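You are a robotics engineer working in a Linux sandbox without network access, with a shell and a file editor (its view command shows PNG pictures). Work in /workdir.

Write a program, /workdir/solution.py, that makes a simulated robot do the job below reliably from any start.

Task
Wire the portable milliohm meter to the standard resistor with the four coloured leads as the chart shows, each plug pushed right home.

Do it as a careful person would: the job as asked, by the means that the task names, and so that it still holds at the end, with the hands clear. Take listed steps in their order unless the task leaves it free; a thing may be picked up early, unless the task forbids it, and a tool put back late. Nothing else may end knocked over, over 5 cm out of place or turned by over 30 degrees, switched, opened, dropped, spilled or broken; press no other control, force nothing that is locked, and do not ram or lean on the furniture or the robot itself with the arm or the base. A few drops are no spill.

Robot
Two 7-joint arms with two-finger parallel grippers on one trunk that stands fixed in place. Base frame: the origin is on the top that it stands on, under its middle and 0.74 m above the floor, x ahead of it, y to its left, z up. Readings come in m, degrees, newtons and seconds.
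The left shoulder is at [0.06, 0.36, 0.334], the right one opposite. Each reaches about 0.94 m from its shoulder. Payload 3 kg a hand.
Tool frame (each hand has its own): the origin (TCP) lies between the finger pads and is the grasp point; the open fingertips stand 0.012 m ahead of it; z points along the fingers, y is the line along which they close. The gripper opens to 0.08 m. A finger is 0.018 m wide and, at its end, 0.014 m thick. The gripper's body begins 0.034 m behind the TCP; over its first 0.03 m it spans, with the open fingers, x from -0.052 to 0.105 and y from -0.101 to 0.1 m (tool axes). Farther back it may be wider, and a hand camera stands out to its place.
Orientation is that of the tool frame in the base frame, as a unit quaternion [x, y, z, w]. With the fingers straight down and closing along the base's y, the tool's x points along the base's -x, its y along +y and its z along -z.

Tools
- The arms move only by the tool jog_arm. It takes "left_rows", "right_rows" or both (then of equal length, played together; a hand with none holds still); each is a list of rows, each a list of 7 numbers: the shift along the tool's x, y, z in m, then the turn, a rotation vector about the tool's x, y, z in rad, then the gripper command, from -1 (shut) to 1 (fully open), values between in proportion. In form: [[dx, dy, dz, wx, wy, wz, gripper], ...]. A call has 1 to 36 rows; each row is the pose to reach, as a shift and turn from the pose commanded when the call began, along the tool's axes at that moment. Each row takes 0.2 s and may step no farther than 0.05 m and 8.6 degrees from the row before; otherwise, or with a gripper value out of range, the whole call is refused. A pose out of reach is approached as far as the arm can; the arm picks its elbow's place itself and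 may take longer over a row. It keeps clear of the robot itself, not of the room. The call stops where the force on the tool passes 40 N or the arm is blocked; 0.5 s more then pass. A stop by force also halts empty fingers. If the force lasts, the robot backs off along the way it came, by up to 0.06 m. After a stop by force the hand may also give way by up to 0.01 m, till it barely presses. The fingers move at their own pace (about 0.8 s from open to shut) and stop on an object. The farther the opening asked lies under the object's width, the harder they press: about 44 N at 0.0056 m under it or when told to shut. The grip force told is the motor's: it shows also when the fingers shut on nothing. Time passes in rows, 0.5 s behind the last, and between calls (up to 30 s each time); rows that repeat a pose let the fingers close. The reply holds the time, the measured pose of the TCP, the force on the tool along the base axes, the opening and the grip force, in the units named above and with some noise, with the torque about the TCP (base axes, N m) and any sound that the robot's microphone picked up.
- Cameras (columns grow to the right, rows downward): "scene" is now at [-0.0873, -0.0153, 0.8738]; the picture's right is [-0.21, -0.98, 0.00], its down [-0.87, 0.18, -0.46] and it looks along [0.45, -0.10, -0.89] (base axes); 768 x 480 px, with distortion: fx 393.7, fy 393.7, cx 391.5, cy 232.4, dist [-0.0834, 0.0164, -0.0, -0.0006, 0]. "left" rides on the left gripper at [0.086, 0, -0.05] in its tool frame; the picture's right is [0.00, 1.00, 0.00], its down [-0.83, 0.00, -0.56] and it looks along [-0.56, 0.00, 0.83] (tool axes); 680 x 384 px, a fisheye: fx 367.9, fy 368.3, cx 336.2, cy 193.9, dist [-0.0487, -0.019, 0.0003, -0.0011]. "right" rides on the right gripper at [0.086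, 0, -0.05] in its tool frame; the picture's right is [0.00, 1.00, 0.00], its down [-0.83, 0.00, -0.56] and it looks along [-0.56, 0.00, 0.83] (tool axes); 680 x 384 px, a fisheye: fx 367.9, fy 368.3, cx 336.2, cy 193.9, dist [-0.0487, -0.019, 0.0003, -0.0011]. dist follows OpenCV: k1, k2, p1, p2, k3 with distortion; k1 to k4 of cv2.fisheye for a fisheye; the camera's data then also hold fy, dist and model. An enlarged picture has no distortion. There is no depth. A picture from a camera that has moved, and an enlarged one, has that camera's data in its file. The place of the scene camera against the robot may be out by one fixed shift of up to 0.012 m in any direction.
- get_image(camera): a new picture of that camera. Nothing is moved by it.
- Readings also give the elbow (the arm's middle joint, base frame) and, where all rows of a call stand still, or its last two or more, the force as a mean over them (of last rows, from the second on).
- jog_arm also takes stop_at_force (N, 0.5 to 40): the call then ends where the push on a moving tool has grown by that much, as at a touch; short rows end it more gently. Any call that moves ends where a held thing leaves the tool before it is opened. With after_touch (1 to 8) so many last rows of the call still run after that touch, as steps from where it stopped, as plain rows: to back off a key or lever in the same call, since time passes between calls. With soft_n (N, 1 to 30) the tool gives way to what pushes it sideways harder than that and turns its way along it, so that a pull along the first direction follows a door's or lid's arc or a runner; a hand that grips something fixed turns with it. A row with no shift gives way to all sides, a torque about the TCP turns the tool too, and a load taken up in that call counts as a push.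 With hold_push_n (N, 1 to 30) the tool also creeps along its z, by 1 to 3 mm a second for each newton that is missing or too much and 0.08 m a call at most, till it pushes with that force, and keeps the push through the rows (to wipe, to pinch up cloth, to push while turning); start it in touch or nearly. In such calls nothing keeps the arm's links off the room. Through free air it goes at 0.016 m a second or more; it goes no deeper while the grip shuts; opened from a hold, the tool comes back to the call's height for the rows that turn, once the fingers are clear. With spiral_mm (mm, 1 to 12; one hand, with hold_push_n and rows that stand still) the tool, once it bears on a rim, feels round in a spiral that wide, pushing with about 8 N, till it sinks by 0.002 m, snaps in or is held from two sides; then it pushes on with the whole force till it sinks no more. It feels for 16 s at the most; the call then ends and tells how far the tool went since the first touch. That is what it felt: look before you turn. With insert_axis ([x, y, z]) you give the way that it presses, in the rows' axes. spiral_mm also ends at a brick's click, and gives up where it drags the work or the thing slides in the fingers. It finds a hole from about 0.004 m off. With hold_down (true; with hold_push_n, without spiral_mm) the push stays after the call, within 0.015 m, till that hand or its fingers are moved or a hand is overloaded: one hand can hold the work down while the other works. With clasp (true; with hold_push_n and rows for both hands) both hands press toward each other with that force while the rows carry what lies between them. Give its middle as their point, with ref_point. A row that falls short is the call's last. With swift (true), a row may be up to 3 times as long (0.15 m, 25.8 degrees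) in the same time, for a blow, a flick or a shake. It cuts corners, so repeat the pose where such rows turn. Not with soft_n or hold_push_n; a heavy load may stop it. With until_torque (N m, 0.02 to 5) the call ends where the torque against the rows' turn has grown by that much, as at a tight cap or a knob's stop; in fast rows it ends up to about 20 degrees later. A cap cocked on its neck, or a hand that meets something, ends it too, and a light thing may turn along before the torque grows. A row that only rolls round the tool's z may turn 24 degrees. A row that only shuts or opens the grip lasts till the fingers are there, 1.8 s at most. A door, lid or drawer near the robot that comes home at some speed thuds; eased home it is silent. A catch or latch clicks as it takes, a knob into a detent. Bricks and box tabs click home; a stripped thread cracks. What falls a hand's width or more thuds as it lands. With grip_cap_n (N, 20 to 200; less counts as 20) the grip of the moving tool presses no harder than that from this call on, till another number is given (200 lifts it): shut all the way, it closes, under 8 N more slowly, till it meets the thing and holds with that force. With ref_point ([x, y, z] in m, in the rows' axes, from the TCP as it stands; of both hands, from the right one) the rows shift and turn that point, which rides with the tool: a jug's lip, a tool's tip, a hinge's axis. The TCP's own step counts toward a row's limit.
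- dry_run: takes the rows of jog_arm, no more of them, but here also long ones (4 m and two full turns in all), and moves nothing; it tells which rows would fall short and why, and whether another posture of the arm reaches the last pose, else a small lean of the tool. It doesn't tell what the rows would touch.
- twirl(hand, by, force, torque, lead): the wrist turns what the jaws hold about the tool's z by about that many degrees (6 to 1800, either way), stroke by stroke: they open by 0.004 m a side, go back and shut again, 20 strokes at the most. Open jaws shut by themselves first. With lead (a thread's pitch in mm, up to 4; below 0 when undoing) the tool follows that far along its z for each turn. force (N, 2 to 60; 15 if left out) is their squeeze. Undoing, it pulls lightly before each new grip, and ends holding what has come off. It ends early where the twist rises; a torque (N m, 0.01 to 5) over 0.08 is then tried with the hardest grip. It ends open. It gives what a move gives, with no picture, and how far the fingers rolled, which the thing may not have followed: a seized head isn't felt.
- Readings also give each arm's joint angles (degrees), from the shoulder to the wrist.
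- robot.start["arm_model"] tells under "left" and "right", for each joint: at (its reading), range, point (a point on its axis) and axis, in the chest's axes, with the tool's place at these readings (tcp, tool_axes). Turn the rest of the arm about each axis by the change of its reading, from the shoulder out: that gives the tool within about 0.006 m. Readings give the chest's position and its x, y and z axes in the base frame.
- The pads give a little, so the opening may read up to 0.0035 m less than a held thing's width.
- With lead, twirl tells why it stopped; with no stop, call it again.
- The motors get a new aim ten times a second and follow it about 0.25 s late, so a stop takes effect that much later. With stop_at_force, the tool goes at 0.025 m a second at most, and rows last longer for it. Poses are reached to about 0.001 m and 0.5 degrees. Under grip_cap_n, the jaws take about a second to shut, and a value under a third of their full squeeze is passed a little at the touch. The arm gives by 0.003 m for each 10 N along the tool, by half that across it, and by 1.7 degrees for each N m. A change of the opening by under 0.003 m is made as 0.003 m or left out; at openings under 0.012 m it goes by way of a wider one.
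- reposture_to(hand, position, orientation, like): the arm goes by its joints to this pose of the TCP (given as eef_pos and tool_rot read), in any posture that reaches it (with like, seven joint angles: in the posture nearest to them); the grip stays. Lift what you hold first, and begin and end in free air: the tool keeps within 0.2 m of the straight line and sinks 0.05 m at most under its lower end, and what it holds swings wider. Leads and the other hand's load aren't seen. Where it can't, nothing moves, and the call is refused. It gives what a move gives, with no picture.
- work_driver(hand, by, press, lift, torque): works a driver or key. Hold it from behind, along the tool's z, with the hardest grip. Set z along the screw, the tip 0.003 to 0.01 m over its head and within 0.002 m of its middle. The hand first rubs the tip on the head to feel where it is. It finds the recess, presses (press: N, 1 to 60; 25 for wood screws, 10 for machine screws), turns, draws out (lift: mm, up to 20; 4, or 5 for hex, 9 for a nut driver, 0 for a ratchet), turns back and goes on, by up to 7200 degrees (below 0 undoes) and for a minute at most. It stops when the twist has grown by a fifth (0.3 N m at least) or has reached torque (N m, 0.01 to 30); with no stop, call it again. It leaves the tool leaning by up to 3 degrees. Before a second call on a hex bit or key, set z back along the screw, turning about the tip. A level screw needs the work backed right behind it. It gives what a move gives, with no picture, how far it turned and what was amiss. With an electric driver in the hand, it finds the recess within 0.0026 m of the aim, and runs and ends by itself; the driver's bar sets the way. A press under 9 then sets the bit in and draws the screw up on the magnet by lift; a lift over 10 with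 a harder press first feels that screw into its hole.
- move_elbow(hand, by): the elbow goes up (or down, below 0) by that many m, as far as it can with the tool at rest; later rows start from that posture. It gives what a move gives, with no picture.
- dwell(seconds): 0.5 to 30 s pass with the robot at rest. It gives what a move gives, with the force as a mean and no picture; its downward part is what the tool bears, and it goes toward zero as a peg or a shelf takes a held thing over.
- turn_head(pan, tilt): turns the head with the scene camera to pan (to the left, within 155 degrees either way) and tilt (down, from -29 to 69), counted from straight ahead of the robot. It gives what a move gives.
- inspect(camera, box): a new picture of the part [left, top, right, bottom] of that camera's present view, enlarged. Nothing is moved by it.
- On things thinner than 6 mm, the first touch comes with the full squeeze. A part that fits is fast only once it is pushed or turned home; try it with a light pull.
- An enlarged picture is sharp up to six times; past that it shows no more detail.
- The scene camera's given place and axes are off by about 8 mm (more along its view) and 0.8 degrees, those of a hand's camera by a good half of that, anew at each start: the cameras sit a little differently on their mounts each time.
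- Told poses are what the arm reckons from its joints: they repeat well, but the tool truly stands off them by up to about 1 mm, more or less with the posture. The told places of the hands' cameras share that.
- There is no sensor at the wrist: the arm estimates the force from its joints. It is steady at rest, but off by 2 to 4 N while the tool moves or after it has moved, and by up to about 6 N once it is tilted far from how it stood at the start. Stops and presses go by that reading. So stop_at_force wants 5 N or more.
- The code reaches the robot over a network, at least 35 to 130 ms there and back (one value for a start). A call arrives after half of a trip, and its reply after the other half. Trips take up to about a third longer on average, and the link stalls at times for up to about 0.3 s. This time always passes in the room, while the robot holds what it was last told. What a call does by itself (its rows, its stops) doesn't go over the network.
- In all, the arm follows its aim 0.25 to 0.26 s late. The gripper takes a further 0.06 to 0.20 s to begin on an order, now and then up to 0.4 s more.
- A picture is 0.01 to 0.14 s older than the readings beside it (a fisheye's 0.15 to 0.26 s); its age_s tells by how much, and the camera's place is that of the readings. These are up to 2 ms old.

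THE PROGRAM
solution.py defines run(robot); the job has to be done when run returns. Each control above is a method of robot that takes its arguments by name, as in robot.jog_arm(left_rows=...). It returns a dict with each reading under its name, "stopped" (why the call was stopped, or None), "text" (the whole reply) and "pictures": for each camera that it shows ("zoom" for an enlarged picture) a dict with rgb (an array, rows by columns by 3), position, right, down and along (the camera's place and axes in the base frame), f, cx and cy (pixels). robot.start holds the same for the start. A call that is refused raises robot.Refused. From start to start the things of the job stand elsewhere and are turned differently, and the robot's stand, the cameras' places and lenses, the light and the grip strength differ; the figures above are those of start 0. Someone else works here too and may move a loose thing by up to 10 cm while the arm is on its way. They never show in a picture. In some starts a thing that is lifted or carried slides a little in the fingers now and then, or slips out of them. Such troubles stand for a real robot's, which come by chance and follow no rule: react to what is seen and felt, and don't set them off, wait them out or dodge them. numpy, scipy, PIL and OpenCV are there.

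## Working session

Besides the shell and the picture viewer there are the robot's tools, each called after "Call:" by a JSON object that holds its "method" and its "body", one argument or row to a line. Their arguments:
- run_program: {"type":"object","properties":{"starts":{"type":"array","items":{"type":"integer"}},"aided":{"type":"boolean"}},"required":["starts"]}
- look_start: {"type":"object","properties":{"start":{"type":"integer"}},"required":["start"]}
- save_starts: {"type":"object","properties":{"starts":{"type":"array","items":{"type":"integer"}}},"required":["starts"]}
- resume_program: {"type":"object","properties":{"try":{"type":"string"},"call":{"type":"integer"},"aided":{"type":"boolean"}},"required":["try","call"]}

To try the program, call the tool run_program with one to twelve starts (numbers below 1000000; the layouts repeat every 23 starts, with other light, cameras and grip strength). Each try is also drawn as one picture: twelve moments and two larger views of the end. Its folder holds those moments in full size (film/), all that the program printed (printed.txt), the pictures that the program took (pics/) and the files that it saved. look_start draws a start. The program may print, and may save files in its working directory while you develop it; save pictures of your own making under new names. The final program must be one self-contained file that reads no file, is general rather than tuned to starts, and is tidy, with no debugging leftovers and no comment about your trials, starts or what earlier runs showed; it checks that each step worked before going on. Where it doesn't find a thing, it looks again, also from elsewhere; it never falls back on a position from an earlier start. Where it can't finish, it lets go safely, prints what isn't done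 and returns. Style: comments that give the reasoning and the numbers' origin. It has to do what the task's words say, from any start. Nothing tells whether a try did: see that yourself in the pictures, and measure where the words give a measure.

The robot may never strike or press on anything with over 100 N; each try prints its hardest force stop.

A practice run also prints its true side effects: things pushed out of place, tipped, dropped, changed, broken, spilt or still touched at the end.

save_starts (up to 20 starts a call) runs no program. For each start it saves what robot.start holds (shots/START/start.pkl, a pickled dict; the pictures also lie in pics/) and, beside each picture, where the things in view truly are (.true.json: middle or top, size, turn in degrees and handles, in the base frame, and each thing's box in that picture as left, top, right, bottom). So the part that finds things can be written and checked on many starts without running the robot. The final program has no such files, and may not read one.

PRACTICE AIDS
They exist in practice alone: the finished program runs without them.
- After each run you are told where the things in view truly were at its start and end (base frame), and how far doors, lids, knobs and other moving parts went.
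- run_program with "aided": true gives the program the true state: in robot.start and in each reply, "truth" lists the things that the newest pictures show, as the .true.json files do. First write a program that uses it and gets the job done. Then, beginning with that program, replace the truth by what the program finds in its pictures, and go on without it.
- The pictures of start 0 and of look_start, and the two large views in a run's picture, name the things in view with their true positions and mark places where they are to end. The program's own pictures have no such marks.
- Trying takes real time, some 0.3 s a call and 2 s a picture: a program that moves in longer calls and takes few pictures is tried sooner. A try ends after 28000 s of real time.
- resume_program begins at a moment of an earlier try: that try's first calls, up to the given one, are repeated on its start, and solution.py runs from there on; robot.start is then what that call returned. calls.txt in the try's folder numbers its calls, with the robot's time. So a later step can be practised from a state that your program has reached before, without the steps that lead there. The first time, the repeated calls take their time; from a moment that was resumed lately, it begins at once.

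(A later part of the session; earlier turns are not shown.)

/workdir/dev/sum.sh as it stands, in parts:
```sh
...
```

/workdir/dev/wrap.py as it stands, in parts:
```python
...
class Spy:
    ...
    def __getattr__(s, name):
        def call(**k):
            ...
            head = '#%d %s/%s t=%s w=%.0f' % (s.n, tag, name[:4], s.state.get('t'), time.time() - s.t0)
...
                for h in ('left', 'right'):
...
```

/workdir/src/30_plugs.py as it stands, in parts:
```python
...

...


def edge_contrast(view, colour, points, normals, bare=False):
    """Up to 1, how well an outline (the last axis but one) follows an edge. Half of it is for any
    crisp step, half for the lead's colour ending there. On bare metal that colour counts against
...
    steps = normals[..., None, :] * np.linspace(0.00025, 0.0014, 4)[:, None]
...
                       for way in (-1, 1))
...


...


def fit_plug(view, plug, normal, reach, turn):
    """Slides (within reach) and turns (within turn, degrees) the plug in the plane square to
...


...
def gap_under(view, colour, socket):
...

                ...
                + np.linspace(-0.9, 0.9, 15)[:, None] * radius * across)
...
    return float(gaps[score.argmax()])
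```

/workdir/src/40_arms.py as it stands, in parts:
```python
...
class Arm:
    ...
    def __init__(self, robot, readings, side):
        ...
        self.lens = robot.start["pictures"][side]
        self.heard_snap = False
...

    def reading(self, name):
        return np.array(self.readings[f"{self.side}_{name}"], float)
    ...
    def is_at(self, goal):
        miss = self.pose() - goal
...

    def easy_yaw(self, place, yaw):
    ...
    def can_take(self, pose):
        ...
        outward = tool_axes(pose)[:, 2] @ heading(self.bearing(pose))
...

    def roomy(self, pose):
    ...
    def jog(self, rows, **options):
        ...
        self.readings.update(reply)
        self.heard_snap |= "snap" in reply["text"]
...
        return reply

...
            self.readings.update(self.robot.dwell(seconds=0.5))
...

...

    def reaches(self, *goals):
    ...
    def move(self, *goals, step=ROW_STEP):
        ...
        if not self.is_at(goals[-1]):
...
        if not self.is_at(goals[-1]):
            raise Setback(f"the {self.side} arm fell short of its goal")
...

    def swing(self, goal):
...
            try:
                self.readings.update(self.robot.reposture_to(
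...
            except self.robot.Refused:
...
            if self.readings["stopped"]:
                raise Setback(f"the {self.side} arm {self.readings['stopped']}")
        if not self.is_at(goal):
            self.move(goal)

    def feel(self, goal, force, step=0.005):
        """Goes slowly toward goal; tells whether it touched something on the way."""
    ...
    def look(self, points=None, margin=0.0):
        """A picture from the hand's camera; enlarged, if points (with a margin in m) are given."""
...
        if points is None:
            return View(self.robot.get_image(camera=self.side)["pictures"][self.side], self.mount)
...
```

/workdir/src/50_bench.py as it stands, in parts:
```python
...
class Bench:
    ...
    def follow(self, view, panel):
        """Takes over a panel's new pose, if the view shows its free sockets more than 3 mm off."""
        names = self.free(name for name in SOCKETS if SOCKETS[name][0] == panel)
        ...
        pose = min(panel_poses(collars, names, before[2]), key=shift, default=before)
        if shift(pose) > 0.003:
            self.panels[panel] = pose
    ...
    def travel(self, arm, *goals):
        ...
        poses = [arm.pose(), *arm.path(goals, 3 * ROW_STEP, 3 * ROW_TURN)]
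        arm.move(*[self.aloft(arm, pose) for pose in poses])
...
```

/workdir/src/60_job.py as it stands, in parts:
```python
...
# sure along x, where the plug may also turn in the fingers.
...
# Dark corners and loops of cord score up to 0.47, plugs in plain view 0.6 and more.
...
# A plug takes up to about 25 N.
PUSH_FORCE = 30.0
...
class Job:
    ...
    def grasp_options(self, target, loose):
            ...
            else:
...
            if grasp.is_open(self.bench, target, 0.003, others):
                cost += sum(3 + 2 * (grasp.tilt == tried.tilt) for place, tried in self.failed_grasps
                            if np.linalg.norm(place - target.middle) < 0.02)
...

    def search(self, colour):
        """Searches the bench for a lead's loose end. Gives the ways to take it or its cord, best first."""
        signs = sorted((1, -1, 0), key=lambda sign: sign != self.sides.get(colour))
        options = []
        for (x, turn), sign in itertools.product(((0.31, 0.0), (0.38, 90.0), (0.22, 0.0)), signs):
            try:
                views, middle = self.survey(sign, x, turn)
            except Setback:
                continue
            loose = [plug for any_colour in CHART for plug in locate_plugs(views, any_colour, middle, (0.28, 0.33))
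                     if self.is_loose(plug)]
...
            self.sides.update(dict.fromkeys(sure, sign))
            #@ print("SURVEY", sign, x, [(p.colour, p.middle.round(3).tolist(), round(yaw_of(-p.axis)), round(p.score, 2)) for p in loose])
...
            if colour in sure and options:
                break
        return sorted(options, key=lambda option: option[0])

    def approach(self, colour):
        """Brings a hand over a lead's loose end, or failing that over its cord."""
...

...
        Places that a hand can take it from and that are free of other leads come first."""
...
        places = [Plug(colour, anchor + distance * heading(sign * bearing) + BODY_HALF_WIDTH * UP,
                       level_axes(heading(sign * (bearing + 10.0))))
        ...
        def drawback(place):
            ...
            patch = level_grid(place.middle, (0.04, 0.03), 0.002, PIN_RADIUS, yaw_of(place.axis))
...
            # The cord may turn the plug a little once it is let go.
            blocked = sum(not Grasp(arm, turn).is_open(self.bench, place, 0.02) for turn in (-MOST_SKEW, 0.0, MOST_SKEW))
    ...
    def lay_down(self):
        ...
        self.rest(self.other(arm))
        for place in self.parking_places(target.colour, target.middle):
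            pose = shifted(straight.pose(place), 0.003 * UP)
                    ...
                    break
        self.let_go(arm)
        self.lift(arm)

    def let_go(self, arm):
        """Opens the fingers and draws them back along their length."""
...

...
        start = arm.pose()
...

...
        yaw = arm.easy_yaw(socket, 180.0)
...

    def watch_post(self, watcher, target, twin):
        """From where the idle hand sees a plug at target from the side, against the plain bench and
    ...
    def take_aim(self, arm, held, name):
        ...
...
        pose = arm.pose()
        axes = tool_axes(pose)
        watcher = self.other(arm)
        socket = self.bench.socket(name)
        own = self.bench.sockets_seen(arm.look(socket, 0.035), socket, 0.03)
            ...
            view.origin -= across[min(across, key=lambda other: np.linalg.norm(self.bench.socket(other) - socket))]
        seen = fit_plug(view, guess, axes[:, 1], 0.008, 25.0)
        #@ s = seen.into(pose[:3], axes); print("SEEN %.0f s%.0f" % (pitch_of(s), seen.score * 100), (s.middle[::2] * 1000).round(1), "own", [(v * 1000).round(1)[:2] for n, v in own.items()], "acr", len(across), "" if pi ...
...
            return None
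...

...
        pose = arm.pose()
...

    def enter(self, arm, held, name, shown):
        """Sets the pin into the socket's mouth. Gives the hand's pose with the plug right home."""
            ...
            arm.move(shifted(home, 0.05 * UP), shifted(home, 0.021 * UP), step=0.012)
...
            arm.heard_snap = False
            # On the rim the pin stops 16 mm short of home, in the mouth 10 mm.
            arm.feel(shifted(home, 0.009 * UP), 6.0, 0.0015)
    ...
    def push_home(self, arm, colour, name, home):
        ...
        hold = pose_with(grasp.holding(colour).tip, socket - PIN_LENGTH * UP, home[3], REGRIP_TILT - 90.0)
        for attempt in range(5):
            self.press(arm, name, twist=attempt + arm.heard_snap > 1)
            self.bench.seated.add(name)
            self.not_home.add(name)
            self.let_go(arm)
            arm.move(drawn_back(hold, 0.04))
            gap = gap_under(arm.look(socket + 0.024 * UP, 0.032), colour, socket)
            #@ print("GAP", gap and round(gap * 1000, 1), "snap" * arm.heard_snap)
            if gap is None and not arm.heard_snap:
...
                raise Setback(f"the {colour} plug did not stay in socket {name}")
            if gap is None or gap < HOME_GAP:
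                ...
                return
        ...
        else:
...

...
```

View /tmp/m.png

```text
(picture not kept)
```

```bash
cd /workdir && cp -r src /tmp/src022 && cat dev/ed.py && cd dev && python3 - <<'E'
from ed import edit
edit('30_plugs.py',
(('def edge_contrast(','def fit_plug('),'''def crispness(view, points, steps):
    """From 0 to 1, how sharp an edge lies between the points a step before and behind these."""
    change = np.linalg.norm(view.sample(points + steps) - view.sample(points - steps), axis=-1)
    return change / (change + 20.0)


def edge_contrast(view, colour, points, normals, bare=False):
    """Up to 1, how well an outline (the last axis but one) follows an edge. Half of it is for any
    crisp step, half for the lead's colour ending there. On bare metal that colour counts against
    it, since a cord is just as thick as the pin; not so black, which the pin mirrors."""
    steps = normals[..., None, :] * np.linspace(0.00025, 0.0014, 4)[:, None]
    within, without = (view.sample(points[..., None, :] + way * steps, colour_map(view, colour)).mean(-1)
                       for way in (-1, 1))
    coloured = np.where(bare, -0.5 * within * (colour != "black"), within - without)
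    return 0.5 * (coloured + crispness(view, points, steps[..., 0, :])).mean(-1)


def pin_shows(view, plug):
    """Whether both sides of the pin show in their places: true fits come to 0.5 and more, misfits to 0.44."""
    points, normals = outline(plug, view)[0].swapaxes(0, 1)
    sides = crispness(view, plug.middle + points, 0.0003 * normals).reshape(2, -1)
    return sides[:, STATIONS > BODY_HALF_LENGTH].mean(1).min() > 0.47


'''),
('''        step = np.linalg.norm(view.sample(rims + 0.0002 * UP) - view.sample(rims - 0.0002 * UP), axis=-1)
        score = score * (step / (step + 20.0)).mean(1)
''','''        score = score * crispness(view, rims, 0.0002 * UP).mean(1)
'''))
edit('40_arms.py',
('''        self.heard_snap = False

''','''        self.heard_snap = False
        self.settled = False

'''),
('''        return np.linalg.norm(miss[:3]) < 0.008 and np.abs(wrap(miss[3:])).max() < 3.0
''','''        # After a hard push, an arm that is stretched far ends its next move up to 10 mm short.
        return np.linalg.norm(miss[:3]) < 0.014 and np.abs(wrap(miss[3:])).max() < 4.0
'''),
('''        self.heard_snap |= "snap" in reply["text"]
        return reply
''','''        self.heard_snap |= "snap" in reply["text"]
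        self.settled = False
        return reply

    def settle(self):
        """A picture is a quarter of a second old, so one taken right after a move is off by up to 4 mm."""
        if not self.settled:
            self.readings.update(self.robot.dwell(seconds=0.5))
        self.settled = True

    def raise_elbow(self):
        """Over many rows the elbow wanders aside, until the shoulder meets its stop."""
        if 40.0 < abs(self.reading("joint angles")[2]) < 90.0:
            self.readings.update(self.robot.move_elbow(hand=self.side, by=0.2))
            self.settled = False
'''),
('''            # An arm that is stretched far takes a moment longer to arrive.
            self.readings.update(self.robot.dwell(seconds=0.5))
''','''            self.settle()
'''),
(('    def swing(','    def feel('),'''    def swing(self, goal):
        """Takes the empty hand from one high pose to another by its joints, with the elbow on top.
        The hand goes in an arc, so it is drawn in for that; one of over 90 degrees takes two calls."""
        start, end = self.drawn_in(self.pose()), self.drawn_in(goal)
        if not self.is_at(start):
            self.move(start)
        stops = [end]
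        if abs(self.bearing(end) - self.bearing(start)) > 90.0:
            ahead = self.base + 0.36 * heading((self.bearing(end) + self.bearing(start)) / 2)
            stops.insert(0, np.array([*ahead, (start[3] + end[3]) / 2, 0.0]))
        for stop in stops:
            bearing = self.bearing(stop)
            posture = [-self.sign * bearing, 0.0, 0.0, 135.0, 0.0, 80.0, self.sign * (stop[3] - bearing)]
            try:
                self.readings.update(self.robot.reposture_to(
                    hand=self.side, position=stop[:3].tolist(), like=[float(angle) for angle in posture],
                    orientation=Rotation.from_matrix(tool_axes(stop)).as_quat().tolist()))
                self.settled = False
            except self.robot.Refused:
                self.move(stop)
            if self.readings["stopped"]:
                raise Setback(f"the {self.side} arm {self.readings['stopped']}")
        if not self.is_at(goal):
            self.move(goal)

'''),
('''        """A picture from the hand's camera; enlarged, if points (with a margin in m) are given."""
''','''        """A picture from the hand's camera; enlarged, if points (with a margin in m) are given."""
        self.settle()
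'''),
('''        return outward < 0.58 and LEAST_STRETCH < self.stretch(pose) < MOST_STRETCH and not self.is_cramped(pose)
''','''        # More than 0.1 m past the robot's middle, the forearm comes too near the other arm.
        return (outward < 0.58 and self.sign * pose[1] > -0.1
                and LEAST_STRETCH < self.stretch(pose) < MOST_STRETCH and not self.is_cramped(pose))
'''))
edit('50_bench.py',
('more than 2.5 mm off','more than 3 mm off'),('> 0.0025:','> 0.003:'),
('''        arm.move(*[self.aloft(arm, pose) for pose in poses])
''','''        arm.move(*[self.aloft(arm, pose) for pose in poses])
        arm.raise_elbow()
'''))
edit('60_job.py',
('''HOPS = 0.0013 * np.array([(0.3, 0, 0), (1.3, 0, 0), (-0.8, 0, 0), (0.3, 1.2, 0), (0.3, -1.2, 0), (2.3, 0, 0)])
''','''HOPS = 0.0014 * np.array([(0, 0, 0), (1, 0, 0), (-1, 0, 0), (0, 1, 0), (0, -1, 0), (2, 0, 0), (-2, 0, 0)])
# Dark corners and loops of cord score up to 0.47, plugs in plain view 0.6 and more.
SURE_SCORE = 0.52
# With the TCP this high, a lead (0.49 m of cord and a plug) hangs clear of the bench.
HANGING_HEIGHT = 0.58
'''),
(('    def search(','    def approach('),'''    def search(self, colour):
        """Searches the bench for a lead's loose end. Gives the ways to take it or its cord, best first."""
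        signs = sorted((1, -1, 0), key=lambda sign: sign != self.sides.get(colour))
        options = []
        for (x, turn), sign in itertools.product(((0.31, 0.0), (0.38, 90.0), (0.22, 0.0)), signs):
            try:
                views, middle = self.survey(sign, x, turn)
            except Setback:
                continue
            loose = [plug for any_colour in CHART for plug in locate_plugs(views, any_colour, middle, (0.28, 0.33))
                     if self.is_loose(plug)]
            sure = {plug.colour for plug in loose if plug.score > SURE_SCORE}
            self.sides.update(dict.fromkeys(sure, sign))
            #@ print("SURVEY", sign, x, [(p.colour, p.middle.round(3).tolist(), round(yaw_of(-p.axis)), round(p.score, 2)) for p in loose])
            plugs = [plug for plug in loose if plug.colour == colour][:len(self.bench.free(CHART[colour]))]
            for target in plugs + locate_cords(views, colour, middle, (0.28, 0.33)):
                options += self.grasp_options(target, loose)
            if colour in sure and options:
                break
        return sorted(options, key=lambda option: option[0])

'''),
('''                # The hand turns inward with a plug, which winds the inner one's cord round the fingers.
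                cost = any(grasp.arm.sign * way @ target.axes[:, 1] < 0 for way in to_ends)
''','''                # A doubtful find that does not lie on the bench top is seldom a plug.
                cost = 12 * (target.score < SURE_SCORE and target.middle[2] > BOARD_HEIGHT)
'''),
('''cost += sum(2 + 2 * (grasp.tilt == tried.tilt) for place''','''cost += sum(3 + 2 * (grasp.tilt == tried.tilt) for place'''),
(('    def way_to(','    def watch_post('),'''    def carry_first(self, arm, colour, socket, end):
        """Carries a lead's first plug. The lead is lifted right off the bench, where it comes free of
        the others and untwists; its second plug is then set down in the open."""
        place = self.parking_places(colour, socket)[0]
        start = arm.pose()
        # The cord arches out of the plug, and hangs 5 cm from the TCP.
        over = np.array([*(place.tip - 0.05 * heading(end[3]))[:2], HANGING_HEIGHT, end[3], 0.0])
        self.bench.travel(arm, shifted(start, TRAVEL_HEIGHT * UP),
                          np.array([*(start + over)[:2] / 2, HANGING_HEIGHT, 0.7 * start[3] + 0.3 * end[3], 10.0]))
        self.bench.travel(arm, over)
        arm.settle()
        #@ self.arms[0].robot.get_image(camera="scene"); print("HANG", place.middle, over)
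        self.bench.travel(arm, shifted((over + end) / 2, 0.04 * UP), end)

    def carry_second(self, arm, socket, twin, end):
        """Carries a lead's second plug. High behind the first one, the cord comes off the panels and
        cannot wind round the fingers. Coming down in front of the board then leaves the slack there,
        clear of the sockets and at least 0.17 m inward of the arms' feet."""
        front = max(self.bench.kit[0] - 0.14, 0.15)
        inward = abs(arm.base[1]) - 0.17
        high, low = np.clip([0.75 * twin[1] + 0.25 * socket[1], 0.3 * twin[1] + 0.7 * socket[1]], -inward, inward)
        yaw = arm.easy_yaw(socket, 180.0)
        self.bench.travel(arm, np.array([twin[0] + 0.05, twin[1], 0.39, yaw, -40.0]))
        self.bench.travel(arm, np.array([front, high, 0.35, yaw, -40.0]),
                          np.array([front, low, TRAVEL_HEIGHT, yaw, -40.0]), end)

'''),
('''    def parking_places(self, target):
        """Where a held plug could lie in the open, its cord (0.49 m) running straight toward its
        socket. Places that a hand can take it from and that are free of other leads come first."""
        sockets = CHART[target.colour]
        seated = self.bench.seated.intersection(sockets)
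        anchor = min((self.bench.socket(name) * (1, 1, 0) for name in seated or sockets),
                     key=lambda socket: np.linalg.norm(socket - target.middle))
        places = [Plug(target.colour, anchor + distance''','''    def parking_places(self, colour, near):
        """Where a plug could lie in the open, its cord (0.49 m) running straight toward its socket.
        Places that a hand can take it from and that are free of other leads come first."""
        seated = self.bench.seated.intersection(CHART[colour])
        anchor = min((self.bench.socket(name) * (1, 1, 0) for name in seated or CHART[colour]),
                     key=lambda socket: np.linalg.norm(socket - near))
        places = [Plug(colour, anchor + distance'''),
('''            clutter = sum(view.sample(patch, colour_map(view, colour)).mean()
                          for view in self.surveys.get(arm.sign, ()) for colour in CHART if colour != target.colour)
''','''            clutter = sum(view.sample(patch, colour_map(view, other)).mean()
                          for view in self.surveys.get(arm.sign, ()) for other in CHART if other != colour)
'''),
('self.parking_places(target):','self.parking_places(target.colour, target.middle):'),
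('''        pose = arm.pose()
        axes = tool_axes(pose)
        watcher = self.other(arm)
''','''        arm.settle()
        pose = arm.pose()
        axes = tool_axes(pose)
        watcher = self.other(arm)
'''),
(('        seen = fit_plug(view, guess, axes[:, 1]','    def enter('),'''        seen = fit_plug(view, guess, axes[:, 1], 0.008, 25.0)
        #@ s = seen.into(pose[:3], axes); print("SEEN %.0f s%.0f" % (pitch_of(s), seen.score * 100), (s.middle[::2] * 1000).round(1), "own", [(v * 1000).round(1)[:2] for n, v in own.items()], "acr", len(across), "" if pin_shows(view, seen) else "NOPIN")
        if not pin_shows(view, seen) or name not in {**own, **across}:
            return None
        return seen.into(pose[:3], axes), socket + (own.get(name, np.zeros(3)) @ axes[:, 1]) * axes[:, 1]

    def sideways_error(self, arm, held, socket):
        """With the pin just over the socket, the hand's own camera sees both at once. Gives by how
        much the aim has to go to the side, or nothing if either is hidden."""
        view = arm.look(socket + 0.016 * UP, 0.028)
        pose = arm.pose()
        side = tool_axes(pose)[:, 1]
        plug = held.out_of(pose[:3], tool_axes(pose))
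        collar, seen = fit_collar(view, socket)
        pin = fit_plug(view, plug, np.cross(plug.axis, side), 0.003, 5.0)
        #@ print("SIDE %.1f %.1f" % ((collar - socket) @ side * 1000, (pin.tip - plug.tip) @ side * 1000), round(seen, 2), pin_shows(view, pin))
        return (seen > 0.4 and pin_shows(view, pin)) * (collar - socket - pin.tip + plug.tip) @ side * side

'''),
('''            arm.heard_snap = False
            # On the rim''','''            home = shifted(home, self.sideways_error(arm, held, socket))
            arm.move(shifted(home, 0.019 * UP))
            arm.heard_snap = False
            # On the rim'''),
('''        for attempt in range(5):
            self.press(arm, name, twist=attempt + arm.heard_snap > 1)
            self.let_go(arm)
''','''        for attempt in range(5):
            self.press(arm, name, twist=attempt + arm.heard_snap > 1)
            self.bench.seated.add(name)
            self.not_home.add(name)
            self.let_go(arm)
'''),
('''            if gap is None and not arm.heard_snap:
                raise''','''            if gap is None and not arm.heard_snap:
                self.bench.seated.remove(name)
                raise'''),
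('''            if gap is None or gap < HOME_GAP:
                return
''','''            if gap is None or gap < HOME_GAP:
                self.not_home.remove(name)
                return
'''),
('''9.0, 0.001):
            raise Setback''','''9.0, 0.001):
            self.bench.seated.remove(name)
            raise Setback'''),
('''        self.let_go(arm)
        self.not_home.add(name)

''','''        self.let_go(arm)

'''),
('''        self.bench.travel(arm, *self.way_to(arm, name, twin, shown))
''','''        if twin in self.bench.seated:
            self.carry_second(arm, self.bench.socket(name), self.bench.socket(twin), shown)
        else:
            self.carry_first(arm, colour, self.bench.socket(name), shown)
'''),
('''        self.bench.seated.add(name)
        self.bench.travel(arm, shifted(arm.pose(), 0.14 * UP))''','''        self.bench.travel(arm, shifted(arm.pose(), 0.14 * UP))'''))
import re
s=open('wrap.py').read().replace("if name in ('jog_arm', 'reposture_to'):","if name in ('jog_arm', 'reposture_to', 'move_elbow'):"); open('wrap.py','w').write(s)
s=open('sum.sh').read().replace('\\|^GAP','\\|^GAP\\|^SIDE'); open('sum.sh','w').write(s)
E
cat > /tmp/exp_two.py <<'E'
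ORDER = ("yellow", "green")
E
cd /workdir && bash dev/mk.sh /tmp/exp_two.py
```

```text
def edit(p,*pairs):
    p='/workdir/src/'+p; s=open(p).read()
    for a,b in pairs:
        if isinstance(a,tuple):
            i=s.index(a[0]); j=s.index(a[1],i) if a[1] else len(s); s=s[:i]+b+s[j:]
        else:
            assert s.count(a)==1,(p,a,s.count(a)); s=s.replace(a,b)
    open(p,'w').write(s)
1511 solution.py
```

Call:
{"method": "run_program", "body": {
  "starts": [11,8,21,7],
  "aided": true
}}

```text
start 11: the program ran to its end; ended at 580 s after 416 calls; force stops 0; side effects: none; picture: runs/024_start11/film.png
truly, at the start (base frame, m): yellow test lead middle [0.352, 0.515, 0.003]; yellow banana plug middle [0.203, 0.472, 0.006], turned -66.0 degrees; yellow banana plug middle [0.22, 0.435, 0.006], turned -66.0 degrees; red test lead middle [0.47, 0.357, 0.003]; red banana plug middle [0.334, 0.362, 0.006], turned -85.0 degrees; red banana plug middle [0.338, 0.323, 0.006], turned -85.0 degrees; black test lead middle [0.276, -0.516, 0.003]; black banana plug middle [0.151, -0.426, 0.006], turned -117.0 degrees; black banana plug middle [0.131, -0.461, 0.006], turned -120.0 degrees; green test lead middle [0.398, -0.553, 0.003]; green banana plug middle [0.242, -0.551, 0.006], turned -85.0 degrees; green banana plug middle [0.251, -0.595, 0.006], turned -87.0 degrees; wiring chart middle [0.639, 0.0, 0.133], turned -90.0 degrees; notebook middle [0.635, 0.405, 0.007], turned 2.0 degrees; portable milliohm meter middle [0.317, 0.05, 0.04], turned -90.0 degrees; four-wire kit board middle [0.372, -0.04, 0.006], turned -90.0 degrees
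truly, at the end (base frame, m): yellow test lead middle [0.22, -0.02, 0.082]; yellow banana plug middle [0.282, 0.072, 0.075], turned 94.0 degrees; yellow banana plug middle [0.289, -0.12, 0.075], turned 92.0 degrees; red test lead middle [0.468, 0.358, 0.003]; red banana plug middle [0.331, 0.361, 0.006], turned -84.0 degrees; red banana plug middle [0.337, 0.323, 0.006], turned -86.0 degrees; black test lead middle [0.297, -0.411, 0.003]; black banana plug middle [0.156, -0.466, 0.006], turned -64.0 degrees; black banana plug middle [0.159, -0.48, 0.006], turned -72.0 degrees; green test lead middle [0.232, -0.08, 0.084]; green banana plug middle [0.289, -0.2, 0.075], turned 89.0 degrees; green banana plug middle [0.282, 0.027, 0.075], turned -90.0 degrees

start 8: the program ran to its end; ended at 1429 s after 1153 calls; force stops 0; side effects: none; picture: runs/024_start8/film.png
truly, at the start (base frame, m): yellow test lead middle [0.322, 0.322, 0.003]; yellow banana plug middle [0.211, 0.43, 0.006], turned -127.0 degrees; yellow banana plug middle [0.187, 0.397, 0.006], turned -127.0 degrees; red test lead middle [0.451, 0.402, 0.003]; red banana plug middle [0.307, 0.416, 0.006], turned -96.0 degrees; red banana plug middle [0.303, 0.376, 0.006], turned -96.0 degrees; black test lead middle [0.427, -0.391, 0.003]; black banana plug middle [0.274, -0.416, 0.006], turned -73.0 degrees; black banana plug middle [0.285, -0.454, 0.006], turned -73.0 degrees; green test lead middle [0.382, -0.478, 0.003]; wiring chart middle [0.639, -0.02, 0.133], turned -90.0 degrees; notebook middle [0.635, 0.405, 0.007], turned 2.0 degrees; tumble drum middle [0.95, -0.371, 0.231], turned to 0.0 degrees (shut 0.0, open 360.0); standard resistor middle [0.317,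 -0.16, 0.04], turned -90.0 degrees; drum hatch middle [0.948, -0.251, 0.06], turned to 0.0 degrees (shut 0.0, open 110.0); portable milliohm meter middle [0.317, 0.05, 0.04], turned -90.0 degrees
truly, at the end (base frame, m): yellow test lead middle [0.211, -0.03, 0.09]; yellow banana plug middle [0.282, 0.072, 0.075], turned 91.0 degrees; yellow banana plug middle [0.289, -0.12, 0.075], turned 179.0 degrees; red test lead middle [0.452, 0.404, 0.003]; red banana plug middle [0.307, 0.416, 0.006], turned -96.0 degrees; red banana plug middle [0.304, 0.381, 0.006], turned -95.0 degrees; black test lead middle [0.427, -0.391, 0.003]; black banana plug middle [0.274, -0.416, 0.006], turned -73.0 degrees; black banana plug middle [0.285, -0.454, 0.006], turned -73.0 degrees; green test lead middle [0.213, -0.232, 0.051]; green banana plug middle [0.242, -0.429, 0.006], turned -167.0 degrees; green banana plug middle [0.29, -0.2, 0.075], turned 90.0 degrees
truly, parts that move: tumble drum turns from 0 (shut) to 360 (open) degrees: 0 at the start, 0 to 0 on the way, 0 at the end; drum hatch turns from 0 (shut) to 110 (open) degrees: 0 at the start, 0 to 0 on the way, 0 at the end

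start 21: the program ran to its end; ended at 993 s after 636 calls; force stops 0; side effects: none; picture: runs/024_start21/film.png
truly, at the start (base frame, m): yellow test lead middle [0.251, 0.188, 0.003]; yellow banana plug middle [0.106, 0.241, 0.006], turned -103.0 degrees; yellow banana plug middle [0.097, 0.202, 0.006], turned -103.0 degrees; red test lead middle [0.328, 0.291, 0.003]; red banana plug middle [0.184, 0.234, 0.007], turned -61.0 degrees; red banana plug middle [0.202, 0.199, 0.006], turned -61.0 degrees; black test lead middle [0.346, -0.614, 0.003]; black banana plug middle [0.204, -0.547, 0.006], turned -104.0 degrees; black banana plug middle [0.195, -0.588, 0.006], turned -106.0 degrees; green test lead middle [0.219, -0.59, 0.003]; green banana plug middle [0.068, -0.629, 0.006], turned -68.0 degrees; green banana plug middle [0.084, -0.666, 0.006], turned -68.0 degrees; wiring chart middle [0.589, -0.15, 0.133], turned -90.0 degrees; portable milliohm meter middle [0.267, -0.1, 0.04], turned -90.0 degrees; four-wire kit board middle [0.322, -0.19, 0.006], turned -90.0 degrees; notebook middle [0.585, 0.255, 0.007], turned 2.0 degrees
truly, at the end (base frame, m): yellow test lead middle [0.174, -0.181, 0.081]; yellow banana plug middle [0.24, -0.27, 0.075], turned -8.0 degrees; yellow banana plug middle [0.233, -0.078, 0.075], turned 89.0 degrees; red test lead middle [0.32, 0.285, 0.003]; red banana plug middle [0.171, 0.253, 0.006], turned -68.0 degrees; red banana plug middle [0.186, 0.199, 0.006], turned -63.0 degrees; black test lead middle [0.234, -0.667, 0.003]; black banana plug middle [0.121, -0.561, 0.006], turned -130.0 degrees; black banana plug middle [0.107, -0.581, 0.006], turned -127.0 degrees; green test lead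 middle [0.17, -0.241, 0.094]; green banana plug middle [0.233, -0.123, 0.075], turned 90.0 degrees; green banana plug middle [0.24, -0.35, 0.075], turned 93.0 degrees
truly, parts that move: tumble drum turns from 0 (shut) to 360 (open) degrees: 0 at the start, 0 to 0 on the way, 0 at the end

start 7: the program ran to its end; ended at 1189 s after 881 calls; force stops 0; side effects: none; picture: runs/024_start7/film.png
truly, at the start (base frame, m): yellow test lead middle [0.407, 0.351, 0.003]; yellow banana plug middle [0.26, 0.3, 0.006], turned -63.0 degrees; yellow banana plug middle [0.278, 0.264, 0.006], turned -63.0 degrees; red test lead middle [0.236, 0.225, 0.003]; red banana plug middle [0.081, 0.229, 0.006], turned -84.0 degrees; red banana plug middle [0.085, 0.189, 0.006], turned -84.0 degrees; black test lead middle [0.246, -0.664, 0.003]; black banana plug middle [0.14, -0.554, 0.006], turned -124.0 degrees; black banana plug middle [0.107, -0.59, 0.006], turned -117.0 degrees; green test lead middle [0.293, -0.642, 0.004]; green banana plug middle [0.143, -0.636, 0.006], turned -78.0 degrees; green banana plug middle [0.139, -0.681, 0.006], turned -87.0 degrees; wiring chart middle [0.589, -0.15, 0.133], turned -90.0 degrees; notebook middle [0.585, 0.255, 0.007], turned 2.0 degrees; portable milliohm meter middle [0.267, -0.1, 0.04], turned -90.0 degrees; four-wire kit board middle [0.322, -0.19, 0.006], turned -90.0 degrees
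truly, at the end (base frame, m): yellow test lead middle [0.176, -0.183, 0.081]; yellow banana plug middle [0.24, -0.271, 0.075], turned -14.0 degrees; yellow banana plug middle [0.233, -0.078, 0.075], turned 97.0 degrees; red test lead middle [0.238, 0.225, 0.003]; red banana plug middle [0.08, 0.229, 0.006], turned -85.0 degrees; red banana plug middle [0.09, 0.19, 0.006], turned -85.0 degrees; black test lead middle [0.299, -0.654, 0.003]; black banana plug middle [0.259, -0.503, 0.006], turned -148.0 degrees; black banana plug middle [0.13, -0.594, 0.006], turned -116.0 degrees; green test lead middle [0.178, -0.231, 0.083]; green banana plug middle [0.24, -0.351, 0.075], turned 100.0 degrees; green banana plug middle [0.233, -0.123, 0.075], turned -180.0 degrees
truly, parts that move: tumble drum turns from 0 (shut) to 360 (open) degrees: 0 at the start, 0 to 0 on the way, 0 at the end
```

```bash
cd /workdir && bash dev/sum.sh 024 | head -150
```

```text
--- runs/024_start11

 yellow U+ left;SEEN 41 s53 [-1. 14.4] own [[0.2, -0.6]] acr 3 ;SIDE 0.1 1.0 0.73 True;LEFT [-0.2 -0.3 11.];GAP 1.1 snap;
 yellow P1 left;SEEN 57 s52 [4. 16.] own [[0.1, -0.9]] acr 5 ;Setback: the yellow plug has turned too far in the fingers;
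 yellow P1 left;SEEN 40 s43 [2.5 12.3] own [[-0. , -0.9]] acr 5 ;SIDE -0.1 0.6 0.54 True;LEFT [-0.1 0.2 10.1];GAP 1.0 snap;
 green P2 right;SEEN 41 s51 [-3.1 15.] own [[-0.5, -0.7]] acr 2 ;SIDE -0.1 1.0 0.67 True;LEFT [0.2 -0.3 10.4];GAP 1.4 snap;GAP 1.3 snap;TOW Grasp Plug 6.4 [0.259 -0.349 0.006] right 180.0 50.0;
 green U- right;SEEN 52 s49 [0.9 12.8] own [[-0.6, -0.3]] acr 3 ;SIDE 0.2 0.6 0.75 True;LEFT [-0.9 0.1 14.3];SEEN 54 s48 [1.2 13.1] own [[-0.4, -0.4]] acr 3 ;SIDE 0.0 0.6 0.67 True;LEFT [-1.1 0.1 13.9];SEEN 54 s49 [1.1 12.9] own [[-0.4, -0.3]] acr 3 ;SIDE 0.2 0.9 0.73 True;LEFT [-0.1 0.2 18.7];SEEN 54 s49 [1.2 13.] own [[-0.3, -0.4]] acr 3 ;SIDE -0.1 0.8 0.75 True;LEFT [0.5 -0.4 16.3];SEEN 53 s49 [1.3 13.] own [[-0.4

--- runs/024_start21

 yellow U+ left;SEEN 50 s45 [1. 13.8] own [[-1.2, -0.8]] acr 3 NOPIN;SEEN 49 s48 [1.4 13.7] own [[-1. , -0.6]] acr 3 ;SIDE 0.6 0.6 0.73 True;LEFT [0. -0.4 9.5];GAP 1.5 snap;Setback: the left arm fell short of its goal;TOW Grasp Plug 4.5 [0.321 0.105 0.006] left 0.0 0.0;
 yellow P1 left;SEEN 46 s50 [1.4 12.8] own [[-1.6, -0.9]] acr 5 ;SIDE -0.2 0.3 0.73 True;LEFT [-0.2 -0.3 10.9];GAP 1.7 snap;GAP 1.8 snap;GAP 1.7 snap;GAP 1.9 snap;
 green P2 right;SEEN 40 s51 [0.7 16.9] own [[0.6, -0.4]] acr 2 ;SIDE 0.5 -0.2 0.83 True;LEFT [-0. -0.2 10.4];GAP 1.3 snap;TOW Grasp Plug 6.6 [0.216 -0.569 0.006] right 180.0 25.0;TOW Grasp Plug 4.2 [0.344 -0.606 0.006] right 0.0 0.0;TOW Grasp Plug 5.6 [0.338 -0.616 0.006] right 0.0 0.0;TOW Grasp Plug 5.7 [0.338 -0.614 0.006] right 0.0 0.0;Setback: the green plug does not come to lie where it can be taken;TOW Grasp Pl
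 green U- right;SEEN 58 s53 [3.6 16.5] own [[0.5, -0.6]] acr 3 ;Setback: the green plug has turned too far in the fingers;
 green U- right;SEEN 27 s47 [0.5 14.9] own [[0.7, -0.6]] acr 3 ;SIDE 0.5 -0.1 0.98 True;LEFT [-0. -0.1 10.4];GAP 1.5 snap;GAP 1.4 snap;GAP 1.0 snap;Not done: the plug in socket P1 was not seen to be right home.;Not done: the plug in socket U+ was not seen to be right home.;WALL 2258 SIM 993.1;

--- runs/024_start7

 yellow U+ left;SEEN 49 s50 [0.7 16.2] own [[-0.6, -0.4]] acr 3 ;SIDE -0.1 0.2 0.62 True;LEFT [0.4 0. 10.7];GAP 1.6 snap;Setback: the left arm fell short of its goal;TOW Grasp Plug 6.2 [0.232 0.091 0.006] left 0.0 0.0;
 yellow P1 left;SEEN 52 s47 [2.7 12.7] own [[-0.7, -0.]] acr 5 ;SIDE 0.6 0.2 0.58 True;LEFT [-0. 0.4 10.8];GAP 1.8 snap;GAP 1.6 snap;GAP 1.8 snap;GAP 1.6 snap;GAP 1.8 snap;
 green P2 right;SEEN 46 s52 [0. 16.4] own [[-0. , -1.5]] acr 2 ;SIDE 0.2 1.2 0.46 True;LEFT [0.3 -0.2 10.];GAP 1.1 snap;Setback: the green plug is not where it was seen;Setback: the green lead could not be reached;Setback: the green plug is not where it was seen;TOW Grasp Plug 6.6 [0.264 -0.539 0.006] right 168.0 43.0;
 green U- right;SEEN 40 s52 [-0.6 15.3] own [[-0.2, -1.5]] acr 3 NOPIN;SEEN 40 s53 [-0.8 15.4] own [[0.2, -1.6]] acr 3 ;SIDE 0.3 1.0 0.85 True;LEFT [-0.2 -0.2 10.3];GAP 1.5 snap;GAP 1.2 snap;Not done: the plug in socket P1 was not seen to be right home.;Not done: the plug in socket U+ was not seen to be right home.;WALL 3142 SIM 1188.7;

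--- runs/024_start8

 yellow U+ left;SEEN 40 s53 [-1.7 14.3] own [[0.1, -1.]] acr 3 ;SIDE 0.1 1.0 0.9 True;LEFT [0.3 0.1 16.7];SEEN 44 s49 [-1. 14.1] own [[-0.1, -1.4]] acr 3 ;SIDE -0.3 1.0 0.71 True;LEFT [0.5 -0.3 16.4];SEEN 44 s51 [-1.2 14.] own [[0.1, -1.]] acr 3 ;SIDE -0.4 0.8 0.58 True;LEFT [1.1 -0.7 11.3];GAP 1.2 snap;
 yellow P1 left;SEEN 49 s54 [3.7 16.1] own [[-0.2, -0.9]] acr 5 ;SIDE -0.2 0.2 0.62 True;LEFT [-0.3 0.2 9.9];GAP 1.3 snap;
 green P2 right;SEEN 40 s53 [-1.5 14.8] own [[-0.3, 0.4]] acr 2 ;SIDE -0.3 0.0 0.79 True;LEFT [-0. -0.1 11.7];GAP 1.5 snap;GAP 1.2 snap;Setback: the green lead could not be reached;Not done: the green lead does not join U- and P2.;WALL 1534 SIM 1428.7;
```

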